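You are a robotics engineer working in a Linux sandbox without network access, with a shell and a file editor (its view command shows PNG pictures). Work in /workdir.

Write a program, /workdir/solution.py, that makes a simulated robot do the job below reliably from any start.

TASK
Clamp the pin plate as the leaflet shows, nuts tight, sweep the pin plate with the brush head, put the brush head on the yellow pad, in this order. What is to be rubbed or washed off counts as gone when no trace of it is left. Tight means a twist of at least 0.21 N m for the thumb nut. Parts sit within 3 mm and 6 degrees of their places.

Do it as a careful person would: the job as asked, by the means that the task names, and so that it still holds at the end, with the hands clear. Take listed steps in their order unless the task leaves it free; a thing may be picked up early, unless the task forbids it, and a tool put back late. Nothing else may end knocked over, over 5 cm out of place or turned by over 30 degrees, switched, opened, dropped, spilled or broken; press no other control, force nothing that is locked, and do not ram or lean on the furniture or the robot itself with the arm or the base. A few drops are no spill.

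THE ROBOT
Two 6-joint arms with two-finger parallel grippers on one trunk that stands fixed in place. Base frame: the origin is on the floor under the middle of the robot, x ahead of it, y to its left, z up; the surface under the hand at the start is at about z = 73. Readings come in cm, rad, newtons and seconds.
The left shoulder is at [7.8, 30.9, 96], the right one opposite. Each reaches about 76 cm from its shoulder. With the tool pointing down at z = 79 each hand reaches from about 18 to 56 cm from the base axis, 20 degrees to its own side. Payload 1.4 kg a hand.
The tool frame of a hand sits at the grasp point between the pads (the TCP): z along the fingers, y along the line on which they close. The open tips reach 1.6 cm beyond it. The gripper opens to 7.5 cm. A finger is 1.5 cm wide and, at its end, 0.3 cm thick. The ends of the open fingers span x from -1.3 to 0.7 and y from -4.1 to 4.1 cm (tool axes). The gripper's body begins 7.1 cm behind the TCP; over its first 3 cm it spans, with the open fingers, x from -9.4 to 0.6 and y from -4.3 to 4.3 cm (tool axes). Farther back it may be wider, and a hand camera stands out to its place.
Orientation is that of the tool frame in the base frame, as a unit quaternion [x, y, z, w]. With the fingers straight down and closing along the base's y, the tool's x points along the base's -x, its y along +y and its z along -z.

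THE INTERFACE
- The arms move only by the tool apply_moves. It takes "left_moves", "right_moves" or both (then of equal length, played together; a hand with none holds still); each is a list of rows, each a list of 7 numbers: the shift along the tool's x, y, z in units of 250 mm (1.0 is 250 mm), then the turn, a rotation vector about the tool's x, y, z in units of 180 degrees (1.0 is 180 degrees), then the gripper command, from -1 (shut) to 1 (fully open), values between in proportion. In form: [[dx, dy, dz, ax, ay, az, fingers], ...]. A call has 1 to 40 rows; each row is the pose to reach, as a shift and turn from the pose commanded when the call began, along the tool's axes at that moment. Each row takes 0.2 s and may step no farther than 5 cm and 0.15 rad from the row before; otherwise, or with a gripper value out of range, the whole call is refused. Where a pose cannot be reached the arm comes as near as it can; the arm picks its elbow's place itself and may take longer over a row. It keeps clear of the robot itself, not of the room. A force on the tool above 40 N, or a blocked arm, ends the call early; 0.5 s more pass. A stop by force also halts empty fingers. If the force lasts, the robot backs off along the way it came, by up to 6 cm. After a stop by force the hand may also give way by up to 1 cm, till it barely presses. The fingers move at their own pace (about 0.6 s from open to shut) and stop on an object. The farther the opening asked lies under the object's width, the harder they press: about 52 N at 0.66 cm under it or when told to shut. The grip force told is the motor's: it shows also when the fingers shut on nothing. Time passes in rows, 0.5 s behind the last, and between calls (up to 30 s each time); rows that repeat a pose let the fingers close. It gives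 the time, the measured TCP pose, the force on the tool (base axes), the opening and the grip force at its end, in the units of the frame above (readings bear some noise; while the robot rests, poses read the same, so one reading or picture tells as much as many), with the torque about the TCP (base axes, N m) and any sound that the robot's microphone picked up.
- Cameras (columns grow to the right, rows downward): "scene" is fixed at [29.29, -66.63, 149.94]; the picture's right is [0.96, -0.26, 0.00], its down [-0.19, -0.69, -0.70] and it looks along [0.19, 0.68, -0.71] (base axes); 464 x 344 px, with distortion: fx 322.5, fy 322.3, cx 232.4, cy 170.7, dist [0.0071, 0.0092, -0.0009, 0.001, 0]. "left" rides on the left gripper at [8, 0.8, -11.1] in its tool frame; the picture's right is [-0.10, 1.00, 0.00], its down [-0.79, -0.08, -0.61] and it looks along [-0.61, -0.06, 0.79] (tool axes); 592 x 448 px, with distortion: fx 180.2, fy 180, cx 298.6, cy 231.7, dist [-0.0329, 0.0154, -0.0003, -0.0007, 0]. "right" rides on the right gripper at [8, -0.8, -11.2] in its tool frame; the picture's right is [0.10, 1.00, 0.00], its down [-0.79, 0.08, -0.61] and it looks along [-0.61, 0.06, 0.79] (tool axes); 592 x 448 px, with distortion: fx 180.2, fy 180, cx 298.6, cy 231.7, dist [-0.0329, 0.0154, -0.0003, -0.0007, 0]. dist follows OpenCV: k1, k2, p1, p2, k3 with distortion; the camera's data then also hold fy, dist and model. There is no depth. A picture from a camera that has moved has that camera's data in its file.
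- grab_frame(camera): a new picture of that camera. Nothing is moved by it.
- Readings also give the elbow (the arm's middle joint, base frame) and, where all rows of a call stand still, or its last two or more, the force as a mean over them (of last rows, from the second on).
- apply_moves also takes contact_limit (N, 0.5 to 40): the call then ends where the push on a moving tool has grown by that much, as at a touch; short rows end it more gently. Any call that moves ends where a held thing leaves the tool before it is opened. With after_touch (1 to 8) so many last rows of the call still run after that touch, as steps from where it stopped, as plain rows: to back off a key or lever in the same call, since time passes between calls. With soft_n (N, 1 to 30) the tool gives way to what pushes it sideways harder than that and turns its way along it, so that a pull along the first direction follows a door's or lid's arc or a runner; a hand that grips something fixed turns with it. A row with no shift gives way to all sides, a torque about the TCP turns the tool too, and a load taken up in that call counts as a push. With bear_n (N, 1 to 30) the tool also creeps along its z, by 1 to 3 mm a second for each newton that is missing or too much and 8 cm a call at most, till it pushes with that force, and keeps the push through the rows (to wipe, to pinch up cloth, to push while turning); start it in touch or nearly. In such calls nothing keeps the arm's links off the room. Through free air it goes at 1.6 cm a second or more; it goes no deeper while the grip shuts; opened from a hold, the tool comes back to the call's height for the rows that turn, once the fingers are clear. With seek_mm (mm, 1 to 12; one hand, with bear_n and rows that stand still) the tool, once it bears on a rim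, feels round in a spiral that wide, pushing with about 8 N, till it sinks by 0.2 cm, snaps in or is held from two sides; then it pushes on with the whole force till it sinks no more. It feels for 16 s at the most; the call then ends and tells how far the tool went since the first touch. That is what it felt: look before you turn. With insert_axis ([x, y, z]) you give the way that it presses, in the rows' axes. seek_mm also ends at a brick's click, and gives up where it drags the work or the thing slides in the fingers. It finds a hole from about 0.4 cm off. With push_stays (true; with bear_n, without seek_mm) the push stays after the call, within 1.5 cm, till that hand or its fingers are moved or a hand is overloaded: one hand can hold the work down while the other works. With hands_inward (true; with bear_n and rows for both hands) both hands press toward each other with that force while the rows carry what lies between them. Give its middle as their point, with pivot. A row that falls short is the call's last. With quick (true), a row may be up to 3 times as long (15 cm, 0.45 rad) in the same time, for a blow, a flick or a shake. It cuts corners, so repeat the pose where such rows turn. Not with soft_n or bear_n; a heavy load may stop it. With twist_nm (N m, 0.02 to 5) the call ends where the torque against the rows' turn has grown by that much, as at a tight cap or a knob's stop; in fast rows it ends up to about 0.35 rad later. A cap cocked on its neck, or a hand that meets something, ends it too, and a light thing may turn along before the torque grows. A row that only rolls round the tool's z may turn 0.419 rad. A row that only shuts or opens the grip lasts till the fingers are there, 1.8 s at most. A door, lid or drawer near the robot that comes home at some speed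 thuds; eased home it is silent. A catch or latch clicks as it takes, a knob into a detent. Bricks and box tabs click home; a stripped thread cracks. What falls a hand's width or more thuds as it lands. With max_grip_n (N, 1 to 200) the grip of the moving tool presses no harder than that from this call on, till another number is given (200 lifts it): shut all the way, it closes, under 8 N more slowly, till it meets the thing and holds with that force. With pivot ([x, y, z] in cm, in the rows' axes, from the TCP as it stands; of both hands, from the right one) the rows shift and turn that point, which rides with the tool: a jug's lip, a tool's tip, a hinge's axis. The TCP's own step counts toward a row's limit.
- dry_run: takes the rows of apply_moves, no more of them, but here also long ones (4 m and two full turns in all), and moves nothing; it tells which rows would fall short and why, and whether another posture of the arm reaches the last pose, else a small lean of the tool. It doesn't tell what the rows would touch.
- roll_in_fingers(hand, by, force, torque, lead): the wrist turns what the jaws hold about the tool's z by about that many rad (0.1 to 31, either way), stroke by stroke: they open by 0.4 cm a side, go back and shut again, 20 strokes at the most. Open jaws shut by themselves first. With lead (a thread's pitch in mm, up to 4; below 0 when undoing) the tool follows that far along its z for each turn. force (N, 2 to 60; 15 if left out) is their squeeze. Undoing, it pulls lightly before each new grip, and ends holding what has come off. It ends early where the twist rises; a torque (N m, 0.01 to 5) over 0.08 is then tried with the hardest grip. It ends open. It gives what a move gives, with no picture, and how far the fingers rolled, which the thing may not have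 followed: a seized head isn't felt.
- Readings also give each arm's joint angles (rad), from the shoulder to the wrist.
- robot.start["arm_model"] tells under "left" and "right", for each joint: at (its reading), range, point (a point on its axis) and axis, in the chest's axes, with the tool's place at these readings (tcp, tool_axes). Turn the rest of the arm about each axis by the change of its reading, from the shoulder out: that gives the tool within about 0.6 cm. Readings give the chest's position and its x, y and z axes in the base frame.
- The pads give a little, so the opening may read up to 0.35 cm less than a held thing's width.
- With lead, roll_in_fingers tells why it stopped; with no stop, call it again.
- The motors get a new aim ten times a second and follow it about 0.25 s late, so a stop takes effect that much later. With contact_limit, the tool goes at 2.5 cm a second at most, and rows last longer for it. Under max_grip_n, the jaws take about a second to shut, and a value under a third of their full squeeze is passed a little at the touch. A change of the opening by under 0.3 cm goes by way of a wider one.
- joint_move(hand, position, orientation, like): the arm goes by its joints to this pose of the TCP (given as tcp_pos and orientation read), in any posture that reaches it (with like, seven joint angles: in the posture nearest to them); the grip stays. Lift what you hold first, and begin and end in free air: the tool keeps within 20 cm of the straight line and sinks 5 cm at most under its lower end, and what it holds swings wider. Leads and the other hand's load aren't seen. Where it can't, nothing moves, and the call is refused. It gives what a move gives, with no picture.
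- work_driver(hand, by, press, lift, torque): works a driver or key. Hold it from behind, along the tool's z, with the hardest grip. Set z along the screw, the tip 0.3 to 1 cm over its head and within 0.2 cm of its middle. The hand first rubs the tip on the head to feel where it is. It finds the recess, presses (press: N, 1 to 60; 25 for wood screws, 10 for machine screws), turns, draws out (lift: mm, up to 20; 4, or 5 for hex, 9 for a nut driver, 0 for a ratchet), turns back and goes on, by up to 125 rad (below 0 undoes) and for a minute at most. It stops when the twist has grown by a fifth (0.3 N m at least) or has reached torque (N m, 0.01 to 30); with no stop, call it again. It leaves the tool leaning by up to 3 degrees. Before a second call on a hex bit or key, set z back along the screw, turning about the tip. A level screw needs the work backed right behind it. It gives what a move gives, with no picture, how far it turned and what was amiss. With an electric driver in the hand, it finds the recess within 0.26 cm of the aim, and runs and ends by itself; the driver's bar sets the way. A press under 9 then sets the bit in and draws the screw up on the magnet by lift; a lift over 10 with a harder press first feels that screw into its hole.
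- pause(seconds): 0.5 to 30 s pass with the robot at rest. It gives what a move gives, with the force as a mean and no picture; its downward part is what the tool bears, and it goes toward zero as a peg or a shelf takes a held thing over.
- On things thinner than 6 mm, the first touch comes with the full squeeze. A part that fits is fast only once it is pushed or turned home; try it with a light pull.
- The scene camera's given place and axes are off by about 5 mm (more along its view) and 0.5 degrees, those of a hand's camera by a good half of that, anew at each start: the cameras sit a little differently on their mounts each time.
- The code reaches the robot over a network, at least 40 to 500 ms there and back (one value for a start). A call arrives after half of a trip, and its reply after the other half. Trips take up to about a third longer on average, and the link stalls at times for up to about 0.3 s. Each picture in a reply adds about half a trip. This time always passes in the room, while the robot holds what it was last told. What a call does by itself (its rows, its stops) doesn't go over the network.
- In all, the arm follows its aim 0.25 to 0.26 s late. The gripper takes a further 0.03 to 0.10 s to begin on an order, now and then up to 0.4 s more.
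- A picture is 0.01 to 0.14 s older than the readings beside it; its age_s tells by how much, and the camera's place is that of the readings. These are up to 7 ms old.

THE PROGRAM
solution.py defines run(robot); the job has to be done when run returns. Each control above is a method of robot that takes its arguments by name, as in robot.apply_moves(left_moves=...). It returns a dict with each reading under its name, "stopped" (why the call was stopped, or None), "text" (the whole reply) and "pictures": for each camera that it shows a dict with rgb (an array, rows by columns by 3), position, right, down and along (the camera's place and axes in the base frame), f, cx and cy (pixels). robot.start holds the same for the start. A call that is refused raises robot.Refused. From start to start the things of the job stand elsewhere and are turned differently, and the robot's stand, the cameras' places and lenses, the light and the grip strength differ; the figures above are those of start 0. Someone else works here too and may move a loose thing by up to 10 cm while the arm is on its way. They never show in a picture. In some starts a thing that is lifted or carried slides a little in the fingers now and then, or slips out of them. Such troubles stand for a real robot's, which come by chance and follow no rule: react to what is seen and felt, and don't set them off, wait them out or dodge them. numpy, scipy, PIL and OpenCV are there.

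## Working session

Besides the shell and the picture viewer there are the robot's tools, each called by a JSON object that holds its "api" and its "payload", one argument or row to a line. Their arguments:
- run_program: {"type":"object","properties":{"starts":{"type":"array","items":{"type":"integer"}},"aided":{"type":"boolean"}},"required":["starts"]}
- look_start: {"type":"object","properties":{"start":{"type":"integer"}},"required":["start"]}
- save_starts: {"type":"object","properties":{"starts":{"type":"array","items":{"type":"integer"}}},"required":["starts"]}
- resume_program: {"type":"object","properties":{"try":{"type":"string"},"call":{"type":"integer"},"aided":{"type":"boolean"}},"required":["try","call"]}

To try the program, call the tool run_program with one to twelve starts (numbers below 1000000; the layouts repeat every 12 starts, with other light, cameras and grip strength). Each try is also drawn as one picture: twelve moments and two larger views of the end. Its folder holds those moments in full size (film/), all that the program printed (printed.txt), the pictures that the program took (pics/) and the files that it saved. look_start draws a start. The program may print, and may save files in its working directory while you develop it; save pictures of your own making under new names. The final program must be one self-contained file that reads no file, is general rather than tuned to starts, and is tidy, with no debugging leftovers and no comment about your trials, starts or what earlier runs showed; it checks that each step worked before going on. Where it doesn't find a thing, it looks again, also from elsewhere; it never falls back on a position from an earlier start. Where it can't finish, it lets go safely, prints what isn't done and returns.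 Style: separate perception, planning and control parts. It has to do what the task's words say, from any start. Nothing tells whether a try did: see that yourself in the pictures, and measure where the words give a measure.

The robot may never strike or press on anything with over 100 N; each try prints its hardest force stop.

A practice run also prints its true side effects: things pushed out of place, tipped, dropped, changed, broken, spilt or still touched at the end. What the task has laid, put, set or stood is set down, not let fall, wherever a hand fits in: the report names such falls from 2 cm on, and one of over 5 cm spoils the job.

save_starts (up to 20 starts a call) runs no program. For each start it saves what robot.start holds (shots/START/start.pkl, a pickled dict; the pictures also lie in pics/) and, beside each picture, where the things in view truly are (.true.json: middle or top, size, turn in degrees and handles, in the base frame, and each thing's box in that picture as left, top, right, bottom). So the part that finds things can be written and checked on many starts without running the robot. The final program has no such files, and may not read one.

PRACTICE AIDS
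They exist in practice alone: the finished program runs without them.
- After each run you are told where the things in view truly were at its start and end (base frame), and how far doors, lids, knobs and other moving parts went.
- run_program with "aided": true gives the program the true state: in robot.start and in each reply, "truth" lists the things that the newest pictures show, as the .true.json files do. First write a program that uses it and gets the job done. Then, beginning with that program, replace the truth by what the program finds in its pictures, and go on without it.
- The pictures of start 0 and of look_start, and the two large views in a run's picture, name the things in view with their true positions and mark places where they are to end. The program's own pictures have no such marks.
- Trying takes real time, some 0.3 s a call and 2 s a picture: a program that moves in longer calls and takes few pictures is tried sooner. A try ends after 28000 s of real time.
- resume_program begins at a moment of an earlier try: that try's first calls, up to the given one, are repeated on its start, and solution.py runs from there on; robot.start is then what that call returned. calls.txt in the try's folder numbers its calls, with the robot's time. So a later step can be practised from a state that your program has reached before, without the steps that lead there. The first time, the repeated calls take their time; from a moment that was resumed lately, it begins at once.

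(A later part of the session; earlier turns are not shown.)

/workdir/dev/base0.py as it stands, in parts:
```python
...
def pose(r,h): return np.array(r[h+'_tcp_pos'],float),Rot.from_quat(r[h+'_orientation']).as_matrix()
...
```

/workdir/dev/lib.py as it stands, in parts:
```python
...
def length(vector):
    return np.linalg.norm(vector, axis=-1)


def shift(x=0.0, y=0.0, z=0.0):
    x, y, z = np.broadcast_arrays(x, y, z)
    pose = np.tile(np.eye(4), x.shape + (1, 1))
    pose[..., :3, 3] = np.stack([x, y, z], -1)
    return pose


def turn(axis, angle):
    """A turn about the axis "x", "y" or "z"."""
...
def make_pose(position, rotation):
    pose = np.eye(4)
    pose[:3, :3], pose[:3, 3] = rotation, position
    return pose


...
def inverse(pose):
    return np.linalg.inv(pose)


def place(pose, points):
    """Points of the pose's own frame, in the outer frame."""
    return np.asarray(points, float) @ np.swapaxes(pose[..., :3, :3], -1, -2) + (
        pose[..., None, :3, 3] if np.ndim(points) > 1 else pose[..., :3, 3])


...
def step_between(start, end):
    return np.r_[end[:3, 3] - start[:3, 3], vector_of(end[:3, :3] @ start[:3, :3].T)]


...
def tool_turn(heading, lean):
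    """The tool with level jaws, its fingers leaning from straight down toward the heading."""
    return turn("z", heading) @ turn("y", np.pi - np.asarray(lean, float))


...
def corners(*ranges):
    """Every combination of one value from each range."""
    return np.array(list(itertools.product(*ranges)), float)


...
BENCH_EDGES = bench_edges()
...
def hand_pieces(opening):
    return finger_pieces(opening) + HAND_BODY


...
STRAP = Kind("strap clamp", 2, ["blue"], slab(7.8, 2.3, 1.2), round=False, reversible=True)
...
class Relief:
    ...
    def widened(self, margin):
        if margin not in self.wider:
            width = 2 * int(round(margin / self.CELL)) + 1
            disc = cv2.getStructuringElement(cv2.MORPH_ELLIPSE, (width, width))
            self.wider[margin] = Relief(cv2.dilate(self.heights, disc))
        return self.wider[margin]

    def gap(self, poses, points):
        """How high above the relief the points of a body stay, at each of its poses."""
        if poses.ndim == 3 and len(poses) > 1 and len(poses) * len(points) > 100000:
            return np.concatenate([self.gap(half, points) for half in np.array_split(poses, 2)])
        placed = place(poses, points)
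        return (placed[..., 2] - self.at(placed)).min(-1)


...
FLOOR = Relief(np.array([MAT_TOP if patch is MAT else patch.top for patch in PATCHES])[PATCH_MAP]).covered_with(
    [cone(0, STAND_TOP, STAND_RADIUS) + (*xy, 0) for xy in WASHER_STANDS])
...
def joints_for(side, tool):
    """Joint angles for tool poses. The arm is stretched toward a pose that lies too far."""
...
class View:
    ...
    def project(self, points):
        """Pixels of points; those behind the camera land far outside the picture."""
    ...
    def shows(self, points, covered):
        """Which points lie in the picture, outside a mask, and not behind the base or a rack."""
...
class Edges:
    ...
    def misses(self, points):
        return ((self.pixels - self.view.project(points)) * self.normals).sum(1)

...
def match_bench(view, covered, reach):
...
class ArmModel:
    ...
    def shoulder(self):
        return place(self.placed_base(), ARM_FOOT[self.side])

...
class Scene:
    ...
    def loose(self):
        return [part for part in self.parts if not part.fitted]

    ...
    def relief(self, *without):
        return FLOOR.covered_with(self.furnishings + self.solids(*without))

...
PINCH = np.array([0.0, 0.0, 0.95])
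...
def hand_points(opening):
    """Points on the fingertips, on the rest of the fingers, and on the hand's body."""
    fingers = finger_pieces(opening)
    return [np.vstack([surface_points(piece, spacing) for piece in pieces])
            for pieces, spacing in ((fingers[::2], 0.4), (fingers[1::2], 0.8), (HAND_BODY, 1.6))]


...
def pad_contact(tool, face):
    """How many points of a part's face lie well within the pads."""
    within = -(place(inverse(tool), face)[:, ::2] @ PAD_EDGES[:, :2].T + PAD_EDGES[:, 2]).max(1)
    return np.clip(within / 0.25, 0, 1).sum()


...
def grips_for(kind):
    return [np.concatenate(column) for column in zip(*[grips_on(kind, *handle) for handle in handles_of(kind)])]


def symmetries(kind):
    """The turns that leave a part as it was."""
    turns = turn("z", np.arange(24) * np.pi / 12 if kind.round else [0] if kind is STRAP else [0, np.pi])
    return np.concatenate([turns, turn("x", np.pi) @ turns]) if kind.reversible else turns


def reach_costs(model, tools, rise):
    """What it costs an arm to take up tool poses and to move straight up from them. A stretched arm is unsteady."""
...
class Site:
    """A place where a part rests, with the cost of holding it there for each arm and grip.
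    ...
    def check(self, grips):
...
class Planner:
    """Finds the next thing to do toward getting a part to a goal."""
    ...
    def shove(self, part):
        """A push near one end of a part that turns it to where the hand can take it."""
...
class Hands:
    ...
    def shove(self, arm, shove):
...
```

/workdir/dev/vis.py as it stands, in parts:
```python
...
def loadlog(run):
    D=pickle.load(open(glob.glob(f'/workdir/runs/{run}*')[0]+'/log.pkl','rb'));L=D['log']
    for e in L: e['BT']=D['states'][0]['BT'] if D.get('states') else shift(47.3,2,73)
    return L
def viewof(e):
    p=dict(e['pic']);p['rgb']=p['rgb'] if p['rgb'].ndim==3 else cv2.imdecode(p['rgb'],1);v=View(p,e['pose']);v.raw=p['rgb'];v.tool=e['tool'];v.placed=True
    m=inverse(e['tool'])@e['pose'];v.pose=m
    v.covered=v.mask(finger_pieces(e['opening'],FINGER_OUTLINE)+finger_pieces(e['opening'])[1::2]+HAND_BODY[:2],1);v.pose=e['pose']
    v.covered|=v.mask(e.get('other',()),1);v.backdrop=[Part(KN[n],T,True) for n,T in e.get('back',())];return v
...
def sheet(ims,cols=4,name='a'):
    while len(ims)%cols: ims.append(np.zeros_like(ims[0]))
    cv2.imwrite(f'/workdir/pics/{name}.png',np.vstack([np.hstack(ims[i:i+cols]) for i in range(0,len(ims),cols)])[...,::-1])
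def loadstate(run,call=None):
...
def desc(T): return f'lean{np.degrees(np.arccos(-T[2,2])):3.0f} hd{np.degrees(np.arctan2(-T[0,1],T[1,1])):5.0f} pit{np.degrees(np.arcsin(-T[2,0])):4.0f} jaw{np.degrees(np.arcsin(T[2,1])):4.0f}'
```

View /workdir/runs/028_start55/film.png

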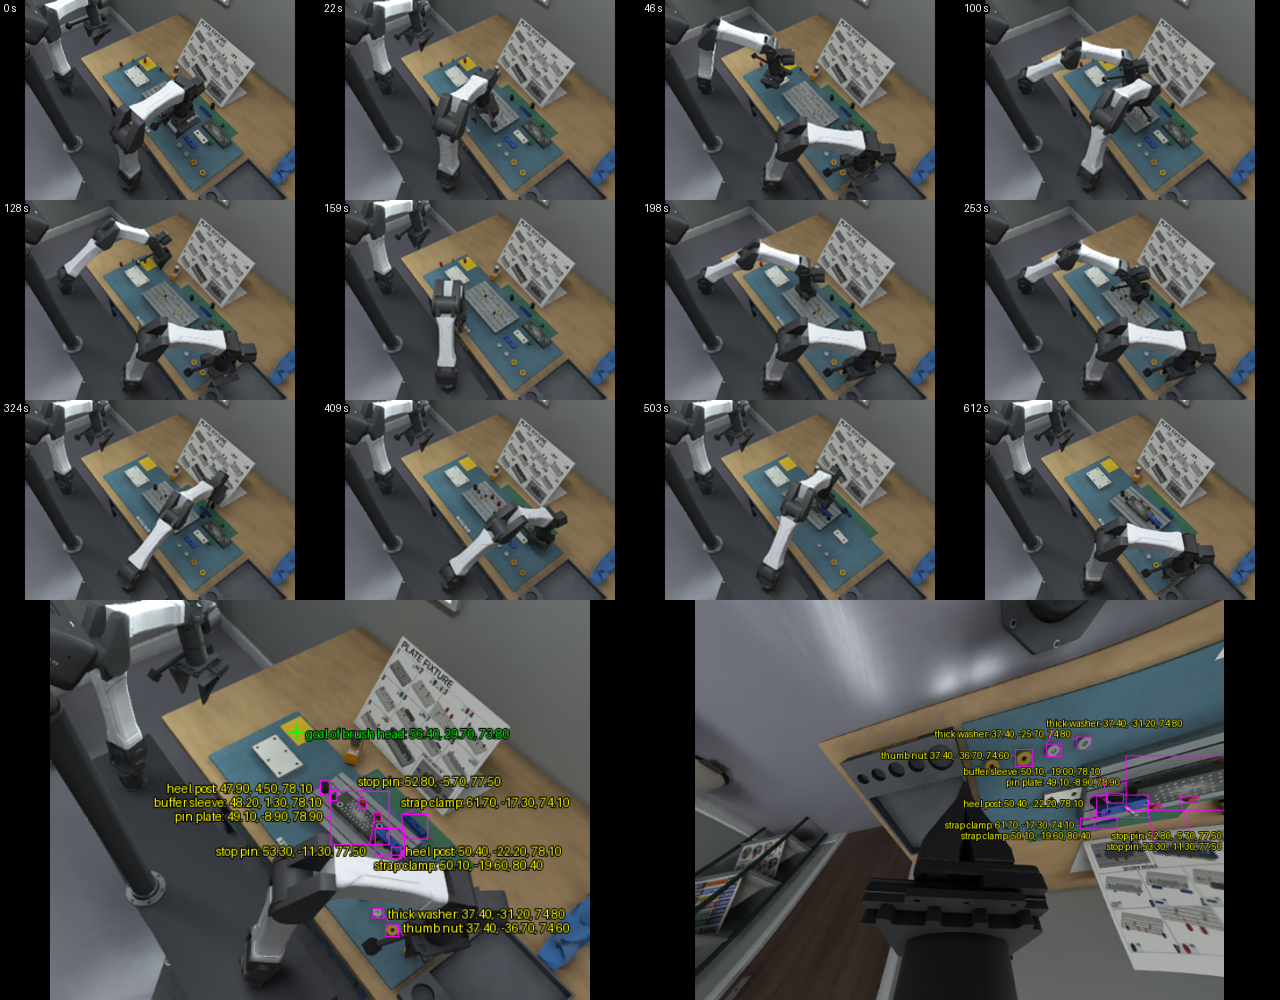

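```bash
cd /workdir/dev; python sm.py 028_start49 028_start54 028_start51 028_start59 | cut -c1-330; grep -n -B2 -A12 "stop pin left" ../runs/028_start54/notes.txt | cut -c1-190 | tail -22
```

```text
# 028_start49
 !!surveyed {}
30 p15 button l (4,36) 5>5 |1v d2/0 |d2/0 L0.13 ok0.50,0.41
47 p20 button l (3,33) 5>5 |1v d2/0 |d2/0 L0.01 ok0.47,0.52
66 p25 pin l (9,35) 10>10 |1v d0/0 L-0.02 ok0.47,0.38
80 p29 pin l (12,26) 20>20 |1v d1/0 L0.03 ok0.47,0.37
95 p33 pin l (12,22) 15>15 |1v d1/0 L0.00 ok0.79,0.49
113 p37 pin l (-6,46) 40>50 |1v d0/0 L1.25 |1v d0/0 |d0/0 L0.90 |1v d0/0 L1.06 |1v d0/0 L-0.06 ok0.65,0.59
145 p45 post r (2,-26) 0>0 |1v d1/0 L-0.04 ok0.62,0.87
162 p49 post r (18,-15) 40>40 |1v d0/0 L0.12 ok0.48,0.70
179 p53 sleeve r (17,-7) 45>45 |1v d2/0 |d2/0 L0.03 ok0.61,0.54
200 p58 sleeve r (9,-44) 30>60 !!sought ['buffer sleeve'] [ 9.1 -43.4 0.9] {} !the fingers do not get around the buffer sleeve
215 p63 sleeve r (9,-43) 30>60 |1v d0/0 L0.06 ok0.73,0.70
231 p67 plate r (9,-27) 20>20 |1v d0/0 L0.03 ok0.44,0.72
246 p71 clamp r (-4,-22) 0>0 |1v d0/0 L0.03 ok0.64,0.87
263 p75 NO PLAN !no strap clamp was found that a hand can take !!surveyed {}
322 p103 NO PLAN !!CRASH Traceback (most recent call last):
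# 028_start54
 !!surveyed {}
30 p15 button l (-15,43) 5>5 |1v d2/0 |d1/0 L0.07 ok0.25,0.39
48 p20 button l (11,38) 25>25 |1v d0/0 L0.09 ok0.50,0.45
62 p24 pin l (-2,39) 5>5 |1v d0/0 L-0.05 ok0.45,0.43
76 p28 pin l (8,48) 30>30 ls0.27 |1v d1/0 L0.65 R0.41 R0.41 ok0.43,0.42
95 p33 pin l (6,22) 20>20 |1v d1/0 L0.06 ok0.77,0.53
110 p37 pin l (17,27) 30>30 STOP ls0.05 ls0.24 ls0.23 !!sought ['stop pin'] [17.2 27. 0.9] {} !something has moved
120 p43 NO PLAN !no stop pin was found that a hand can take !!surveyed {}
180 p71 NO PLAN !!CRASH Traceback (most recent call last):
# 028_start51
 !!surveyed {}
30 p15 button l (19,21) 30>30 STOP ls0.25 ls0.23 ls0.23 !the rest button lies otherwise than it seemed
34 p18 button l (20,21) 30>30 STOP ls0.25 ls0.26 ls0.26 ls0.21 ls0.21 ls0.18 |1v d1/0 L-0.21
52 p26 button r (-5,4) 60>30 |1v d1/0 L0.04 ok-0.47,0.93 ok0.61,0.56
77 p33 button l (-3,45) 30>60 STOP !!sought ['rest button'] [-3. 45.4 1.2] {} !something has moved
86 p37 button l (2,45) 30>60 STOP |1v d1/0 L-0.04
100 p41 button r (-6,-12) 35>55 !!sought ['rest button'] [ -5.7 -12.5 4.5] {} !something has moved
109 p45 button r (-6,-12) 35>55 |1v d0/0 L-0.01 ok0.29,0.38
125 p49 pin l (7,36) 5>5 |1v d0/0 L0.01 ok0.48,0.56
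143 p53 pin l (11,35) 25>25 |1v d1/0 L1.28 |1v d0/0 |d1/0 L0.01 ok0.47,0.55
169 p59 pin l (3,24) 20>20 |1v d0/0 L0.04 ok0.77,0.68
184 p63 pin l (10,31) 25>25 |1v d0/0 L0.10 ok0.75,0.70
200 p67 post r (11,-12) 15>15 |1v d3/0 |d3/0 L0.08 ok0.69,0.66
222 p72 post r (16,-12) 30>30 |1v d1/0 L0.88 |1v d0/0 |d2/0 L1.48 |1v d1/0 L-0.02 ok-0.06,0.49 ok0.40,0.59
258 p82 sleeve r (2,-32) 0>0 |1v d0/0 L6.20 |1v d0/0 |d1/0 L0.29 R0.11 ok0.44,0.69
287 p88 sleeve r (19,-24) 30>30 |1v d1/0 L6.54 |1v d0/0 |d3/0 L-0.02 ok0.50,0.64
314 p94 plate r (9,-27) 1>0 |1v d1/20 L1.17 |1v d0/0 |d2/1 L1.35 |1v d0/0 L1.51 |1v d1/0 L0.08 ok0.43,0.67
350 p102 clamp r (3,-39) 0>0 |1v d1/0 L0.04 ok0.64,0.80
366 p106 clamp r (-4,-22) 0>0 STOP |1v d1/0 L-0.03
381 p110 clamp l (-13,0) 0>0 |1v d1/1 L0.00 ok0.61,0.69
400 p114 washer r (-10,-26) 0>0 |1v d0/0 L-0.13 ok0.69,0.48
415 p118 washer r (-10,-21) 25>25 |1v d1/0 L1.79 |1v d0/0 |d1/0 L1.66 |1v d0/0 L1.96 |1v d0/0 L1.61 |1v d0/0 L1.78 |1v d0/0 L-0.12 ok0.54,0.49
463 p128 nut r (-10,-32) 5>5 |1v d0/0 L0.02 ok0.77,0.43
479 p132 nut r (-10,-38) 25>25 |1v d1/0 L0.04 ok0.78,0.49
499 p136 == TIGHTEN left 31 0.55 0.35 0.25 0.30 0.30 0.05 0.15 0.15 0.05 0.00 0.00 .16 0.23 0.24 0.24 0.28 0.29 0.3 0.38] idle 0.04
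580 p147 == TIGHTEN right 32 0.50 0.35 0.20 0.25 0.15 0.15 0.10 0.10 0.00 0.00 !!not tight [-0.02 0. -0.03 -0.03 -0.01 -0.06 -0.07 -0.01 0. 0.01 0. ]  0.00 0.00 .14 0.21 0.31 0.2 0.18 0.23 0.31 0.34] idle 0.05
678 p159 == TIGHTEN left 31 0.00 !tight [0.34 0.44 0.44] idle 0.04
687 p160 head l (13,8) 35>35 |1v d0/1 !!dust 0.21 change 0.45 |1v d1/1 !!dust 0.23 change 0.03 |1v d1/2 !!dust 0.15 change 0.08 |1v d1/1 !!dust 0.18 change 0.02
757 p175 head l (0,10) 35>35 |1v d1/4 L0.06 ok0.60,0.47
765 p177 == END t=1869 real=3576
# 028_start59
 !!surveyed {}
30 p15 button l (7,45) 5>5 |1v d0/0 L-0.04 ok0.49,0.42
44 p19 button l (17,30) 25>25 !!sought ['rest button'] [17.2 29.6 1.2] {} !something has moved
52 p23 button l (19,24) 16>5 STOP !!sought ['rest button'] [19.2 24.2 0.7] {} !something has moved
60 p27 button l (19,24) 16>5 STOP |1v d2/0 |d2/0 L0.00
77 p32 button l (-15,15) 35>55 |1v d0/0 L0.11 ok0.53,0.50
93 p36 pin l (12,9) 20>20 |1v d4/0 |d4/0 L0.04 ok0.51,0.41
115 p41 pin l (5,34) 0>0 STOP !!short 7.9 [' row 18 (row 18: joint 6 at its end (1 is at the shoulder |1v d4/0 |d5/0 L0.37
134 p46 pin r (-15,-12) 5>5 STOP |1v d0/0 L-0.07
150 p50 pin l (-15,-3) 35>55 |1v d0/0 L0.07 ok0.44,0.67
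168 p54 pin l (-6,42) 10>10 |1v d0/0 L0.03 ok0.79,0.56
184 p58 pin l (4,29) 20>20 |1v d0/0 L0.07 ok0.77,0.62
198 p62 post r (19,-29) 30>30 |1v d0/0 L0.23 ok0.71,0.45
215 p66 post l (18,3) 40>40 |1v d0/0 L0.07 ok0.56,0.66
232 p70 sleeve r (7,-40) 5>5 |1v d0/0 L-0.12 ok0.45,0.64
250 p74 sleeve r (19,-16) 35>35 |1v d0/0 L0.08 ok0.52,0.51
265 p78 plate r (9,-27) 20>20 |1v d1/0 L-0.05 ok0.40,0.64
282 p82 clamp r (-4,-35) 0>0 |1v d0/1 L0.00 ok0.64,0.70
298 p86 clamp r (-4,-22) 0>0 STOP |1v d0/1 L-0.11
313 p90 clamp l (-13,9) 0>0 |1v d1/0 L-0.07 ok0.61,0.69
329 p94 washer r (-10,-21) 0>0 |1v d0/0 L0.10 ok0.71,0.42
346 p98 washer r (-10,-26) 30>30 |1v d1/0 L0.11 ok0.59,0.55
364 p102 nut r (-10,-38) 5>5 |1v d7/0 |d11/0 L0.99 |1v d0/0 |d1/0 L0.06 ok0.78,0.51
395 p109 nut r (-10,-32) 30>30 |1v d0/0 L0.88 |1v d0/0 |d1/0 L1.15 |1v d1/0 L0.82 |1v d0/0 L0.91 |1v d0/0 L0.96 |1v d0/0 L0.02 ok0.77,0.40
445 p119 == TIGHTEN left 32 0.70 0.55 0.50 0.30 0.25 0.25 0.10 0.10 0.00 0.00 !!not tight [ 0.03 -0.01 0. 0. 0. -0.04 0.03 -0.03 -0.01 0. -0.02] idle 0.00 0.00 .19 0.27 0.28 0.26 0.19 0.3 0.28 0.34] idle 0.05
542 p131 == TIGHTEN right 32 0.60 0.50 0.35 0.25 0.15 0.15 0.10 0.10 0.00 0.05 !!not tight [-0.06 -0.04 -0.01 0. -0.03 0.02 -0.01 -0.02 -0.02 -0.03 -0 0.00 0.00 11 0.19 0.22 0.18 0.24 0.22 0.32 0.31] idle 0.05
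637 p143 == TIGHTEN left 32 0.00 !tight [0.39 0.56 0.48] idle 0.05
646 p144 head l (19,19) 40>40 |1v d3/1 |d3/0 !!dust 0.09 change 0.45 |1v d2/5 |d2/5 !!dust 0.11 change 0.13 |1v d1/5 !!dust 0.20 change 0.03
709 p158 head l (0,10) 40>40 |1v d1/4 L0.03 ls0.24 ls0.29 ls0.28 ok0.66,0.52
720 p162 == END t=1534 real=2997
56-  99 p34     settle [ 0.3  0.4 -0.2]
57- 100 p34     settle [-0.1  0.   0.1]
58- 101 p35  refit stop pin merit 1.38 mm [ 0.  -0.1 -0. ] deg [-0.  0. -0.] at [ 5.9 22.4  2.7] tilt 0 | err mm [ 0.2 -0.3  0.5] true tilt 0
59- 101 p35  at grasp mm [ 0.1 -0.1  0.3] deg [0.1 0.  0.1]
60- 102 p35  shut 1.78 1.84
61- 105 p36    in hand 1 [0.65] mm [-0.9  0.1 -0.5] deg [-0. -0.  0.] at [3.9 2.8 7.2] tilt 0 | err mm [ 0.7 -0.  -0.9] true tilt 1
62- 106 p36     settle [-0.5 -0.3 -0.2]
63- 107 p36  lowered left 0.06 True [0.3, -0.4, 2.6] mm [ 0.3 -0.3  0.6] deg [-0.   0.1 -0.2]
64- 110 p37  sits stop pin rating 0.77 agreement 0.53 mm [-0.1 -0.7 -0. ] deg [-0.2  0.1  0. ] at [3.9 2.8 4.5] tilt 0 | err mm [-0.  0. -0.] true tilt 0
65: 110 p37  == t=254 real=476 stop pin left 19.5 [17.2 27.   0.9] lean 30 hd   -1 pit  30 jaw   0 -> [-15.   33.    1.7] lean 30 hd   90 pit  30 jaw   0 STOP
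66- 112 p38     low share 0.05 [-0.12  1.26  0.71  0.69 -0.09 -0.08]
67- 113 p39     low share 0.24 [-0.12  1.26  0.71  0.69 -0.09 -0.08]
68- 114 p40     low share 0.23 [-0.12  1.26  0.71  0.69 -0.09 -0.08]
69- 114 p40     low stop pin -0.82 at [17.2 27.   0.9] tilt 90
70- 114 p40  refit stop pin merit -0.67 mm [ 8.9 -1.1 -0. ] deg [ 0.   0.1 -2.6] at [18.1 26.9  0.9] tilt 90
71- 120 p43  !sought ['stop pin'] [17.2 27.   0.9] {}
72- 120 p43  found stop pin 1.40 False at [21.2 20.   0.9] tilt 90 | err mm [ 1.4 -0.8 -0.8] true tilt 92
73- 120 p43  SETBACK something has moved
74- 120 p43  == t=284 real=530 NO PLAN
75- 120 p43  SETBACK no stop pin was found that a hand can take
76- 150 p57  !surveyed {}
77- 150 p57  == t=354 real=623 NO PLAN
```

```bash
cd /workdir/dev; cat > t.py <<'E'
from vis import *
import lib
sc,ms,steps=loadstate('028_start49',263);P=Planner(sc,ms)
part=[p for p in sc.loose() if p.kind is STRAP][0];print(part.pose[:3],sc.furnishings[0][:2],ms[1].shoulder())
print([(p.kind.name,p.pose[:2,3].round(1)) for p in sc.loose()])
h0=Planner.holding_cost
def hc(s,p,o):
    r=h0(s,p,o);print('   hold',p.pose[:3,3],round(np.degrees(np.arctan2(p.pose[1,0],p.pose[0,0]))),r);return r
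Planner.holding_cost=hc
f0=lib.fingertip_way
def fw(m,t,o,a):
    r=f0(m,t,o,a)
    if m.side=='right':print('      way',t[0],t[-1],r[0])
    return r
lib.fingertip_way=fw
print(P.shove(part))
E
OMP_NUM_THREADS=1 python t.py | cut -c1-200
```

```text
Traceback (most recent call last):
  File "/workdir/dev/t.py", line 4, in <module>
    part=[p for p in sc.loose() if p.kind is STRAP][0];print(part.pose[:3],sc.furnishings[0][:2],ms[1].shoulder())
         ~~~~~~~~~~~~~~~~~~~~~~~~~~~~~~~~~~~~~~~~~~^^^
IndexError: list index out of range
```

```bash
cd /workdir/dev; sed -i "s/loadstate('028_start49',263)/loadstate('028_start49',246)/; s/if p.kind is STRAP\]\[0\]/if p.kind is STRAP and p.pose[0,3]>10][0]/" t.py; OMP_NUM_THREADS=1 python t.py | cut -c1-200
```

```text
[[  0.26  -0.97  -0.    19.39]
 [  0.97   0.26   0.   -27.41]
 [ -0.    -0.     1.     0.6 ]] [[ 21.7  -20.63   0.  ]
 [ 20.95  22.37   0.  ]] [-42.16 -32.17  23.23]
[('brush head', array([19.1, -0.1])), ('strap clamp', array([ -4.2, -22.4])), ('strap clamp', array([ 19.4, -27.4])), ('thumb nut', array([ -9.9, -38.2])), ('thumb nut', array([ -9.9, -32. ])), ('thic
   hold [ 19.39 -27.41   0.6 ] 75 inf
   hold [ 20.14 -27.44   0.6 ] 100 inf
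   hold [ 20.58 -27.3    0.6 ] 115 inf
   hold [ 20.97 -27.06   0.6 ] 130 inf
   hold [ 21.27 -26.72   0.6 ] 145 inf
   hold [ 21.48 -26.31   0.6 ] 160 inf
   hold [ 21.58 -25.86   0.6 ] 175 inf
   hold [ 18.71 -27.06   0.6 ] 50 inf
   hold [ 18.4  -26.73   0.6 ] 35 inf
   hold [ 18.19 -26.32   0.6 ] 20 inf
   hold [ 18.09 -25.88   0.6 ] 5 inf
   hold [ 18.1  -25.42   0.6 ] -10 inf
   hold [ 18.24 -24.98   0.6 ] -25 inf
   hold [ 20.06 -27.76   0.6 ] 50 inf
   hold [ 20.37 -28.1    0.6 ] 35 inf
   hold [ 20.58 -28.5    0.6 ] 20 inf
   hold [ 20.69 -28.95   0.6 ] 5 inf
   hold [ 20.67 -29.41   0.6 ] -10 inf
   hold [ 20.53 -29.85   0.6 ] -25 inf
   hold [ 18.63 -27.38   0.6 ] 100 inf
   hold [ 18.19 -27.52   0.6 ] 115 inf
   hold [ 17.8  -27.77   0.6 ] 130 inf
   hold [ 17.5  -28.11   0.6 ] 145 inf
None
```

```bash
cd /workdir/dev; cat > t.py <<'E'
from vis import *
import lib
sc,ms,steps=loadstate('028_start49',246);P=Planner(sc,ms)
part=[p for p in sc.loose() if p.kind is STRAP and p.pose[0,3]>10][0]
m=ms[1];print(m.state[:6],np.degrees(m.state[6:12]),np.degrees(m.state[12:18]))
for roll in (0,90):
  for lean in (0,10,20,25,30,35,40,45):
    xs=np.arange(0,35,.1);T=shift(xs,-26,1.0)@tool_turn(0.1,np.radians(lean))@turn('z',np.radians(roll))@shift(*-PINCH)
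    ok=np.isfinite(reach_costs(m,T,1.5));print(roll,lean,xs[ok].max().round(1),end=' | ')
  print()
ob=sc.relief(part)
for x in (18.09,17.5):
  s=Site(STRAP,shift(x,-25.88,.6)@turn('z',np.radians(5)),0,ob,ms)
  print(len(s.grip));T=s.poses[s.posed]@s.grips[s.grip]
  for t,o in list(zip(T,s.options[1]))[::max(1,len(T)//12)]:
    tips,sh,body=hand_points(3.4);print('  ',place(t,PINCH),desc(t),round(o,1),ob.widened(.125).gap(t,tips).round(2),ob.widened(.375).gap(t,sh).round(2),ob.widened(1.).gap(t,body).round(2))
  s.check(np.arange(len(s.grips)));print(len(s.grip))
E
OMP_NUM_THREADS=1 python t.py | cut -c1-200
```

```text
[-2.16 -0.17  0.23 -0.   -0.02  0.01] [-0.37  0.76  0.56 -2.47  0.05  0.7 ] [ 0.    0.02 -0.03  0.49  0.98  0.  ]
0 0 6.1 | 0 10 10.5 | 0 20 15.0 | 0 25 17.2 | 0 30 19.3 | 0 35 21.4 | 0 40 23.4 | 0 45 25.3 | 
90 0 10.4 | 90 10 14.8 | 90 20 19.0 | 90 25 21.1 | 90 30 23.0 | 90 35 24.8 | 90 40 26.5 | 90 45 28.0 | 
0
0
0
0
```

```bash
cd /workdir/dev; cat > t.py <<'E'
from vis import *
import lib
sc,ms,steps=loadstate('028_start49',246);P=Planner(sc,ms)
m=ms[1]
G,C,W=grips_for(STRAP);print(len(G))
pose=shift(18.09,-25.88,.6)@turn('z',np.radians(5))
for sym in symmetries(STRAP):
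  T=pose@sym@G;k=-T[:,2,2]>.45;T=T[k]
  gap=FLOOR.gap(T,np.vstack(hand_pieces(3.4)));r=reach_costs(m,T,1.5)
  print(len(T),(gap>.02).sum(),np.isfinite(r).sum())
  for j in np.flatnonzero(np.isfinite(r))[np.argsort(-gap[np.isfinite(r)])[:5]]: print(place(T[j],PINCH),desc(T[j]),gap[j].round(2))
E
OMP_NUM_THREADS=1 python t.py | cut -c1-200
```

```text
3900
1356 158 180
[ 15.7  -26.09   0.9 ] lean 25 hd    5 pit  25 jaw   0 0.02
[ 16.89 -25.98   0.9 ] lean 25 hd    5 pit  25 jaw   0 0.02
[ 16.89 -25.98   0.9 ] lean 30 hd    5 pit  30 jaw   0 -0.01
[ 15.7  -26.09   0.9 ] lean 30 hd    5 pit  30 jaw   0 -0.01
[ 18.09 -25.88   0.9 ] lean 30 hd    5 pit  30 jaw   0 -0.01
1356 158 180
[ 16.89 -25.98   0.9 ] lean 25 hd    5 pit  25 jaw  -0 0.02
[ 15.7  -26.09   0.9 ] lean 25 hd    5 pit  25 jaw  -0 0.02
[ 18.09 -25.88   0.9 ] lean 30 hd    5 pit  30 jaw  -0 -0.01
[ 19.29 -25.78   0.9 ] lean 30 hd    5 pit  30 jaw  -0 -0.01
[ 15.7  -26.09   0.9 ] lean 30 hd    5 pit  30 jaw  -0 -0.01
```

```bash
cd /workdir/dev; cat > t.py <<'E'
from vis import *
half=(3.9,.6)
face = corners(np.linspace(-half[0], half[0], int(half[0] / 0.08) + 1), [0], np.arange(0.025 - half[1], half[1], 0.05))
for lean in (0,15,25,35): print(lean,[round(pad_contact(shift(0,0,h)@tool_turn(0,np.radians(lean))@shift(*-PINCH),face)) for h in np.arange(0,1,.15)])
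E
OMP_NUM_THREADS=1 python t.py | cut -c1-200
```

```text
0 [182, 151, 123, 96, 71, 48, 26]
15 [160, 134, 108, 84, 61, 41, 22]
25 [153, 128, 103, 79, 57, 37, 19]
35 [151, 125, 99, 75, 53, 33, 17]
```

```bash
cd /workdir/dev; grep -H -A1 "!sought" ../runs/0{16,17,18,26,27,28}*/notes.txt 2>/dev/null | grep -v "^--" | sed 's/.*runs.//; s/notes.txt//' | cut -c1-150 | grep -v "start53.*washer" | head -60; cat ../shots/0/pics/000_scene.true.json | head -c 1500
```

```text
026_start36/: 284 p90  !sought ['buffer sleeve'] [-13.4  10.5   2.2] {}
026_start36/- 284 p90  found buffer sleeve 1.50 False at [-13.2  11.    2.1] tilt 0 | err mm [ 0.6 -0.6  0. ] true tilt 0
026_start36/: 389 p126 !sought ['strap clamp'] [ 17.8 -23.3   0.6] {}
026_start36/- 389 p126 found strap clamp 1.34 True at [ 17.7 -23.4   0.6] tilt 0 | err mm [-0.   0.   0.1] true tilt 0
026_start36/: 430 p144 !sought ['strap clamp'] [ 18.1 -24.6   0.6] {}
026_start36/- 430 p144 found strap clamp 1.41 True at [ 18.3 -24.6   0.6] tilt 0 | err mm [ 0.7 -0.4  0. ] true tilt 0
026_start38/: 367 p112 !sought ['strap clamp'] [ -4.4 -35.2   3. ] {}
026_start38/- 367 p112 found strap clamp 1.51 False at [ -4.  -35.3   1.4] tilt 0 | err mm [ 0.5 -0.7  0. ] true tilt 0
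026_start40/: 396 p130 !sought ['thumb nut'] [ 0.  10.2 10. ] {}
026_start40/- 396 p130 found thumb nut 1.30 False at [-6.2  3.7  4.6] tilt 0 | err mm [-0.2 -0.8 -0. ] true tilt 0
026_start44/: 336 p112 !sought ['strap clamp'] [ -4.2 -35.1   1.4] {}
026_start44/- 336 p112 found strap clamp 1.62 False at [  1.1 -35.5   1.4] tilt 0 | err mm [ 0.6  0.4 -0. ] true tilt 0
026_start44/: 447 p147 !sought ['thumb nut'] [ 0.  10.2 10. ] {}
026_start44/- 447 p147 found thumb nut 1.17 False at [-1.8 11.7  4.6] tilt 0
026_start44/: 489 p167 !sought ['thumb nut'] [-2.7 11.6  5.2] {}
026_start44/- 489 p167 found thumb nut 1.20 False at [-1.8 11.7  4.6] tilt 0
026_start44/: 571 p188 !sought ['thumb nut'] [-13.    9.9   2.2] {}
026_start44/- 571 p188 found thumb nut 1.52 False at [-12.8   9.2   1.6] tilt 0
026_start44/: 598 p197 !sought ['thumb nut'] [ 0.  10.2 10. ] {}
026_start44/- 598 p197 found thumb nut 1.16 False at [-6.7 13.1  4.6] tilt 180 | err mm [ 1.  -0.8  0. ] true tilt 180
026_start44/: 625 p207 !sought ['thumb nut'] [-15.2 -21.5   2.2] {'thumb nut': 1}
026_start44/- 625 p207 SETBACK something has moved
028_start49/: 215 p63  !sought ['buffer sleeve'] [  9.1 -43.4   0.9] {}
028_start49/- 215 p63  found buffer sleeve 1.31 True at [  9.  -43.4   0.9] tilt 90 | err mm [-0.4  0.9  0.8] true tilt 90
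028_start51/:  86 p37  !sought ['rest button'] [-3.  45.4  1.2] {}
028_start51/-  86 p37  found rest button 1.27 False at [ 2.1 45.1  1.2] tilt 180 | err mm [-0.2 -0.9  0. ] true tilt 180
028_start51/: 109 p45  !sought ['rest button'] [ -5.7 -12.5   4.5] {}
028_start51/- 109 p45  found rest button 1.22 True at [ -5.8 -12.3   4.5] tilt 90 | err mm [ 0.   0.1 -0.2] true tilt 90
028_start53/: 104 p37  !sought ['locating pin'] [ 4.9 27.3  1.5] {}
028_start53/- 104 p37  found locating pin 0.75 False at [ 9.7 33.1  1.5] tilt 90 | err mm [ 1.4  1.  -0.2] true tilt 90
028_start53/: 112 p41  !sought ['locating pin'] [ 9.7 33.1  1.5] {}
028_start53/- 112 p41  found locating pin 1.01 False at [ 9.2 32.9  1.5] tilt 90 | err mm [-4.3 -0.6 -0.2] true tilt 90
028_start53/: 120 p45  !sought ['locating pin'] [ 9.2 32.9  1.5] {}
028_start53/- 120 p45  found locating pin 1.05 True at [ 9.5 33.   1.5] tilt 90 | err mm [-0.8  0.2 -0.2] true tilt 90
028_start53/: 352 p105 !sought ['strap clamp'] [ 17.4 -36.1   0.6] {}
028_start53/- 352 p105 found strap clamp 1.30 False at [ 17.9 -36.1   0.6] tilt 0 | err mm [-0.4 -0.3  0. ] true tilt 0
028_start54/: 120 p43  !sought ['stop pin'] [17.2 27.   0.9] {}
028_start54/- 120 p43  found stop pin 1.40 False at [21.2 20.   0.9] tilt 90 | err mm [ 1.4 -0.8 -0.8] true tilt 92
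028_start57/: 354 p102 !sought ['thumb nut'] [ 14.2 -24.7   5.3] {}
028_start57/- 354 p102 found thumb nut 1.33 False at [ 11.7 -38.9   1.6] tilt 0
028_start59/:  52 p23  !sought ['rest button'] [17.2 29.6  1.2] {}
028_start59/-  52 p23  found rest button 1.39 False at [19.2 24.2  0.7] tilt 90 | err mm [ 0.3 -0.3 -0.2] true tilt 90
028_start59/:  60 p27  !sought ['rest button'] [19.2 24.2  0.7] {}
028_start59/-  60 p27  found rest button 1.46 True at [19.2 24.2  0.7] tilt 90 | err mm [ 0.5 -0.4 -0.2] true tilt 90
{"time_s": 0.0, "things": [{"name": "locating pin", "centre": [58.3, 30.7, 75.6], "size": [1.4, 1.4, 3.6], "yaw": 150.0, "tilt": 0, "foot_top_z": [73.8, 77.4]}, {"name": "locating pin", "centre": [52.3, 35.0, 75.6], "size": [1.4, 1.4, 3.6], "yaw": 34.0, "tilt": 0, "foot_top_z": [73.8, 77.4]}, {"name": "rest button", "centre": [27.8, 19.7, 74.2], "size": [1.4, 1.4, 2.4], "yaw": -18.0, "tilt": 0, "foot_top_z": [73.0, 75.4], "box": [160, 151, 164, 158]}, {"name": "rest button", "centre": [64.1, 13.7, 74.2], "size": [1.4, 1.4, 2.4], "yaw": 35.0, "tilt": 0, "foot_top_z": [73.0, 75.4], "box": [264, 144, 268, 151]}, {"name": "stop pin", "centre": [52.8, 44.5, 74.9], "size": [1.9, 1.9, 3.9], "yaw": -1.0, "tilt": 0, "foot_top_z": [73.0, 76.9], "box": [213, 99, 218, 107]}, {"name": "stop pin", "centre": [64.7, 2.2, 74.9], "size": [1.9, 1.9, 3.9], "yaw": 43.0, "tilt": 0, "foot_top_z": [73.0, 76.9], "box": [276, 163, 282, 172]}, {"name": "pin plate", "centre": [56.5, -24.8, 74.7], "size": [16.0, 5.6, 1.8], "yaw": -90.0, "tilt": 0, "foot_top_z": [73.8, 75.6], "box": [267, 214, 309, 272]}, {"name": "heel post", "centre": [61.8, -11.2, 75.5], "size": [2.2, 2.2, 5.0], "yaw": 66.0, "tilt": 0, "foot_top_z": [73.0, 78.0], "box": [282, 192, 291, 205]}, {"name": "buffer sleeve", "centre":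 [49.0, -30.0, 75.1], "size": [1.8, 1.8, 2.6], "yaw": -90.0, "tilt": 0, "foot_top_z": [73.8, 76.4], "box": [264, 259, 271, 270]}, {"name": "strap clamp", "centre": [43.1, -20.4, 74.4], "size": [7.8, 2.3, 1.2], "y
```

```bash
cd /workdir/dev; cat > t.py <<'E'
from vis import *
import sys
ims=[]
for run,ps in [('028_start53',[106,58,59]),('028_start54',[38,39]),('028_start51',[16]),('028_start57',[39]),('028_start59',[160]),('028_start53',[117])]:
  L=loadlog(run)
  for p in ps:
    e=L[p];v=viewof(e);E=match_bench(v,v.covered,4);m=E.misses(E.points);print(run,p,round(e['share'],2),E.sought,len(m),(abs(m)<1).sum(),e['pic'].get('age_s'))
    im=v.raw.copy()
    pts=BENCH_EDGES[0];s=v.shows(pts,v.covered)
    for q in v.project(pts[s]): cv2.circle(im,tuple(np.round(q).astype(int)),2,(255,0,255),-1)
    ims.append(im)
sheet(ims,3)
E
OMP_NUM_THREADS=1 python t.py | cut -c1-200
```

```text
028_start53 106 0.41 58 49 42 0.1
028_start53 58 0.48 224 133 108 0.103
028_start53 59 0.53 207 134 106 0.095
028_start54 38 0.05 66 5 5 0.042
028_start54 39 0.24 66 15 5 0.015
028_start51 16 0.25 63 9 1 0.042
028_start57 39 0.4 86 62 61 0.022
028_start59 160 0.24 69 40 11 0.022
028_start53 117 0.41 252 103 94 0.108
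```

View /workdir/pics/a.png

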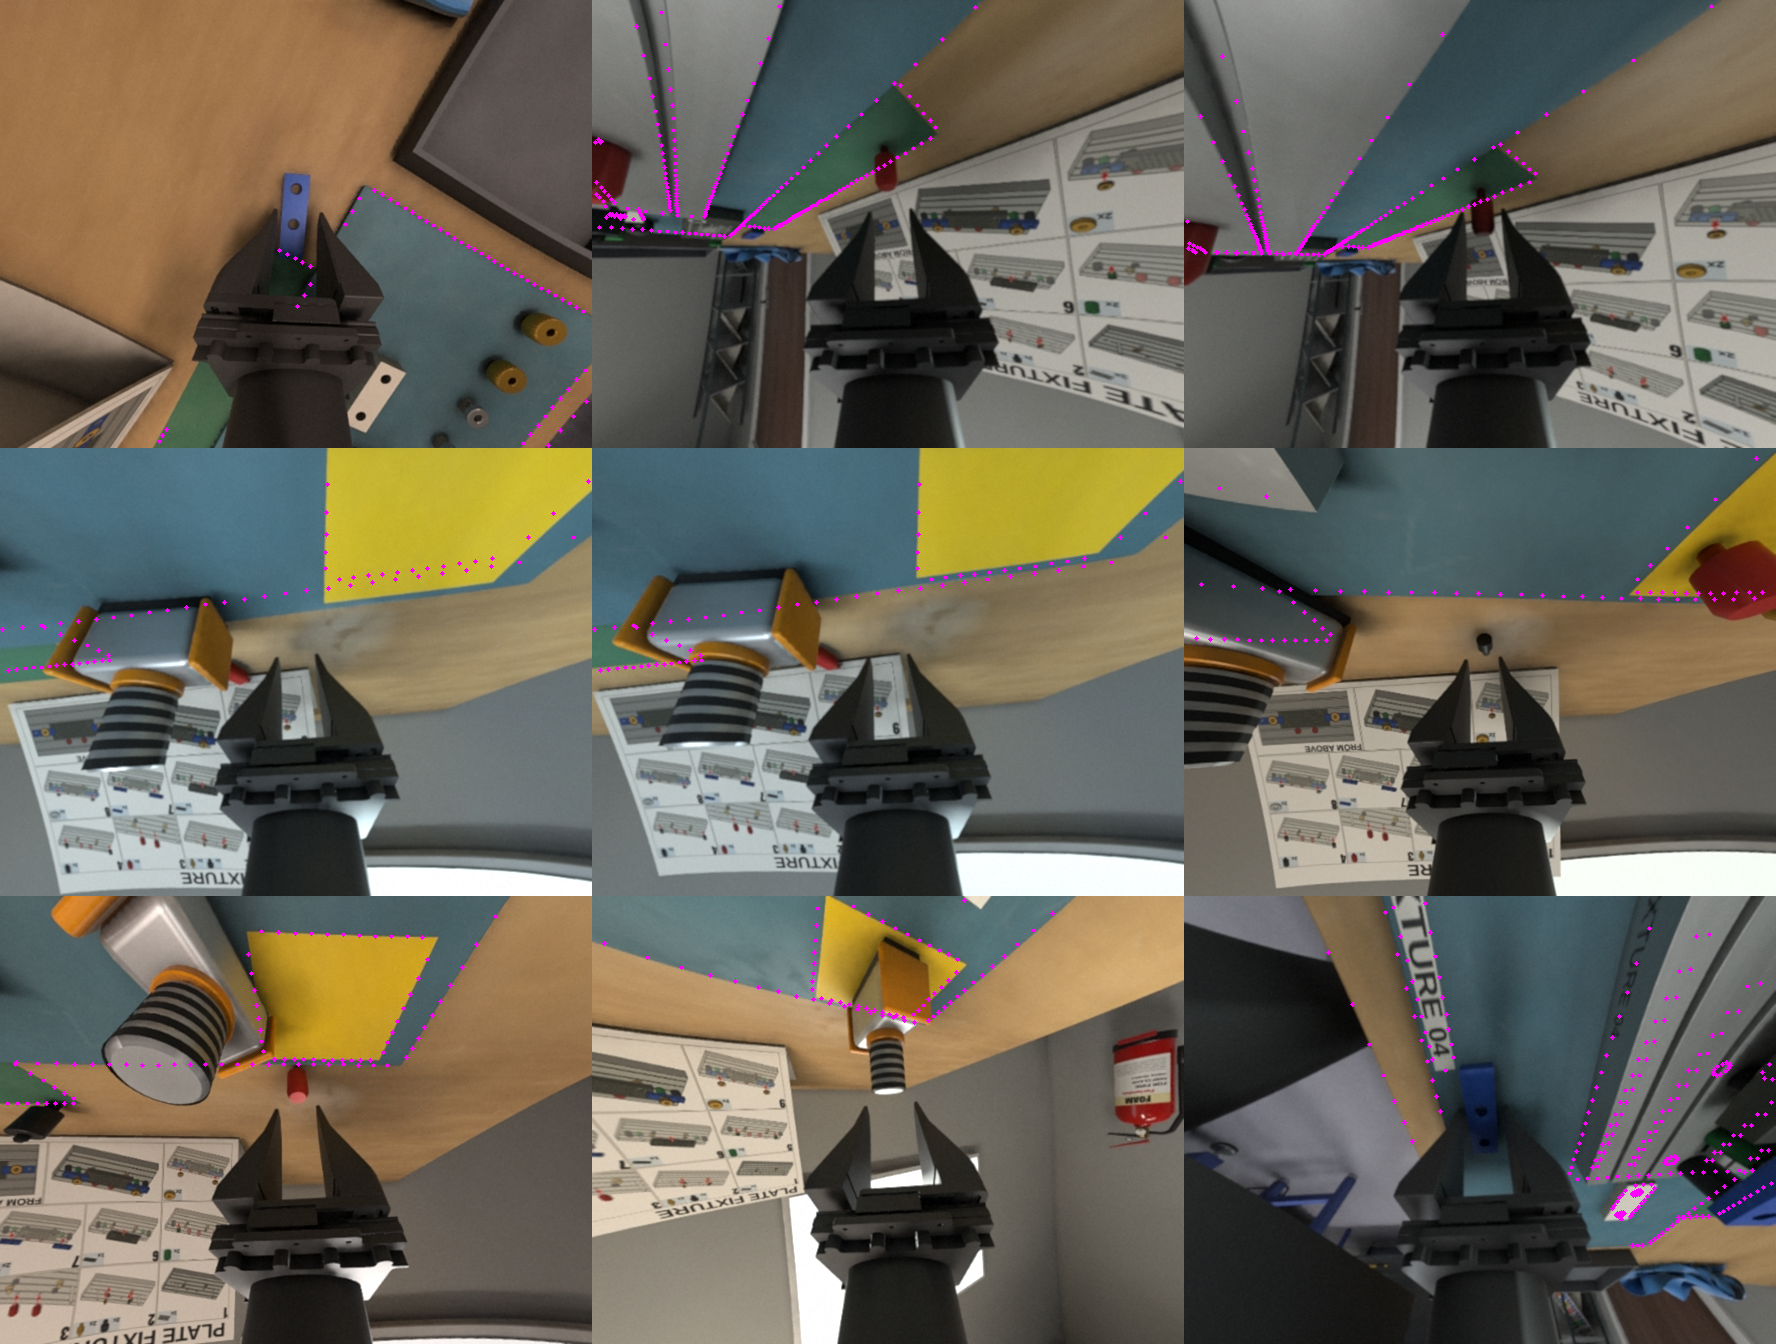

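```bash
cd /workdir/dev; cat > t.py <<'E'
from vis import *
import sys
for run in ['028_start%d'%s for s in (49,51,53,54,55,57,58,59)]:
  L=loadlog(run);M={}
  for p,e in enumerate(L):
    c=e['pic'];C=make_pose(c['position'],np.array([c['right'],c['down'],c['along']],float).T)
    m=inverse(e['reading'])@C;M.setdefault(e['side'],m);s=step_between(M[e['side']],m)
    if length(s[:3])>.08 or e['share']<.15: print(run[-2:],p,round(e['share'],2),s[:3].round(2),np.degrees(s[3:]).round(1),joints_for(e['side'],e['reading']),c['age_s'])
print(c.keys())
E
OMP_NUM_THREADS=1 python t.py | cut -c1-200 | head -40; grep -n "grab_frame" ../runs/028_start54/calls.txt | head -3; sed -n 108,116p ../runs/028_start54/calls.txt | cut -c1-300
```

```text
49 4 0.68 [-0.04  0.1   0.04] [ 0. -0. -0.] [0.07 0.53 1.42 1.17 0.16 1.27] 0.036
49 5 0.67 [0.02 0.04 0.07] [-0.1 -0.1  0. ] [-0.15  0.22  1.92  0.52  0.02  0.01] 0.049
49 8 0.77 [0.08 0.02 0.03] [-0.1  0.   0. ] [ 0.61  0.33  1.64  1.14 -0.07 -0.62] 0.04
49 11 0.75 [-0.02  0.08  0.  ] [-0.  0.  0.] [ 0.03  0.47  1.5   1.08 -0.16 -1.18] 0.042
49 14 0.77 [-0.14 -0.07  0.04] [-0.  -0.1  0. ] [-0.32  0.68  1.18  1.09  0.32  1.03] 0.042
49 15 0.75 [-0.13 -0.06  0.04] [-0.  -0.2  0.1] [-0.53  0.2   1.81  1.05  0.07  0.68] 0.026
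49 19 0.87 [ 0.1   0.04 -0.05] [-0.1 -0.1  0.1] [ 0.41  0.49  1.55  1.19 -0.98 -1.63] 0.021
49 20 0.69 [-0.05 -0.08  0.02] [-0.1 -0.1  0. ] [-0.48  1.07  0.9   1.07  0.01  0.03] 0.029
49 23 0.75 [-0.03  0.07  0.01] [-0.1  0.1 -0. ] [-0.6   1.13  0.76  1.22  0.1  -1.64] 0.026
49 24 0.83 [ 0.09  0.03 -0.01] [-0.1  0.   0.1] [ 0.23  0.26  2.46  0.42 -0.71 -1.51] 0.027
49 32 0.77 [-0.06 -0.08 -0.01] [-0.1 -0.1 -0. ] [-0.68  1.06  0.89  0.81 -0.03 -0.15] 0.033
49 33 0.75 [-0.08 -0.06  0.02] [ 0.1 -0.1 -0. ] [-0.67  1.07  0.86  0.84 -0.03 -0.15] 0.049
49 36 0.72 [-0.08 -0.09 -0.02] [-0.1  0.1 -0. ] [-0.51  1.02  0.96  0.87  0.02 -0.  ] 0.023
49 38 0.56 [-0.08  0.15  0.04] [-0.1  0.1 -0. ] [ 0.77  1.32  0.81  1.5   0.47 -0.7 ] 0.034
49 39 0.53 [-0.09  0.1   0.03] [-0.1  0.  -0.1] [ 0.77  1.37  0.83  1.44  0.48 -0.71] 0.05
49 40 0.7 [-0.07 -0.07 -0.02] [-0.1  0.  -0. ] [-0.62  0.68  1.84 -0.29 -0.06 -0.09] 0.021
49 41 0.67 [ 0.01 -0.1  -0.04] [-0.  -0.1 -0.1] [-0.62  0.68  1.85 -0.29 -0.06 -0.09] 0.047
49 42 0.89 [ 0.09  0.06 -0.01] [-0.1 -0.   0.1] [ 0.29  0.24  1.87  0.91 -0.97 -1.39] 0.043
49 43 0.71 [-0.07 -0.07 -0.02] [-0.1 -0.  -0. ] [-0.62  0.68  1.83 -0.27 -0.07 -0.09] 0.048
49 44 0.7 [-0.1  -0.07 -0.03] [-0.1 -0.  -0. ] [-0.62  0.69  1.83 -0.27 -0.07 -0.09] 0.049
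49 45 0.68 [-0.06 -0.1  -0.03] [-0.1 -0.  -0.1] [-0.62  0.66  1.83 -0.25 -0.06 -0.09] 0.036
49 48 0.79 [0.09 0.04 0.03] [ 0.  -0.1 -0. ] [ 0.49  0.9   1.11  1.15 -0.02 -1.09] 0.042
49 49 0.73 [0.1  0.04 0.04] [-0.1  0.   0. ] [ 0.49  0.92  1.12  1.12 -0.02 -1.1 ] 0.032
49 52 0.83 [ 0.09  0.01 -0.01] [-0.1 -0.   0. ] [ 0.75  1.06  0.88  0.6  -0.36 -0.44] 0.051
49 53 0.78 [0.12 0.03 0.01] [-0.1 -0.1  0. ] [ 0.75  1.1   0.84  0.59 -0.37 -0.45] 0.045
49 56 0.81 [ 0.09 -0.01  0.02] [-0.1  0.   0. ] [ 0.78  0.78  1.33  0.25 -0.01 -0.01] 0.04
49 57 0.61 [-0.13 -0.06  0.03] [-0.1 -0.1  0. ] [-0.38  0.09  2.57  0.39  0.16  1.07] 0.042
49 59 0.44 [0.09 0.03 0.09] [-0.1 -0.   0. ] [ 0.02  1.19  0.95  1.01  0.52 -1.64] 0.023
49 60 0.35 [0.08 0.05 0.06] [-0.1  0.  -0. ] [ 0.02  1.24  0.95  0.96  0.52 -1.63] 0.022
49 61 0.42 [0.   0.1  0.03] [-0.1 -0.2  0.1] [-0.1   0.84  1.12  1.02  0.29  0.94] 0.024
49 63 0.71 [0.08 0.01 0.04] [ 0. -0.  0.] [-0.34  0.84  1.12  1.03 -0.29 -0.98] 0.047
49 64 0.46 [0.09 0.04 0.08] [-0. -0.  0.] [ 0.02  1.16  0.99  1.    0.52 -1.62] 0.047
49 65 0.36 [0.1  0.02 0.06] [-0.  0. -0.] [ 0.02  1.23  0.98  0.94  0.52 -1.63] 0.031
49 66 0.81 [0.05 0.04 0.06] [-0.  -0.1 -0. ] [ 0.73  0.46  2.03 -0.09  0.8   0.64] 0.025
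49 67 0.83 [0.06 0.02 0.06] [-0.1 -0.1  0.1] [ 0.73  0.5   2.05 -0.14  0.82  0.65] 0.03
49 68 0.63 [0.08 0.02 0.02] [-0.1 -0.   0.1] [ 0.06  1.17  0.76  1.22 -0.35 -1.51] 0.037
49 70 0.81 [0.1  0.01 0.01] [-0.1 -0.   0.1] [ 0.62  1.06  0.85  1.05 -0.3  -0.93] 0.033
49 71 0.87 [0.11 0.02 0.  ] [-0.  -0.   0.1] [ 0.62  1.09  0.78  1.09 -0.3  -0.93] 0.035
49 72 0.72 [-0.01  0.08  0.02] [-0.1 -0.2  0. ] [ 0.14  0.67  1.79  0.72 -0.01  1.7 ] 0.034
49 73 0.57 [-0.03  0.08  0.05] [-0.  -0.1  0.1] [ 0.13  0.72  1.81  0.65 -0.01  1.7 ] 0.051
3:3 6.2 s grab_frame
5:5 9.3 s grab_frame
7:7 12.7 s grab_frame
108 252.3 s apply_moves
109 254.3 s apply_moves
110 254.6 s grab_frame
111 270.0 s apply_moves
112 270.4 s grab_frame
113 270.9 s grab_frame
114 271.5 s grab_frame
115 275.8 s apply_moves
116 276.2 s grab_frameTraceback (most recent call last):
  File "/workdir/dev/t.py", line 8, in <module>
    if length(s[:3])>.08 or e['share']<.15: print(run[-2:],p,round(e['share'],2),s[:3].round(2),np.degrees(s[3:]).round(1),joints_for(e['side'],e['reading']),c['age_s'])
                                            ~~~~~^^^^^^^^^^^^^^^^^^^^^^^^^^^^^^^^^^^^^^^^^^^^^^^^^^^^^^^^^^^^^^^^^^^^^^^^^^^^^^^^^^^^^^^^^^^^^^^^^^^^^^^^^^^^^^^^^^^^^^^^
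BrokenPipeError: [Errno 32] Broken pipe
```

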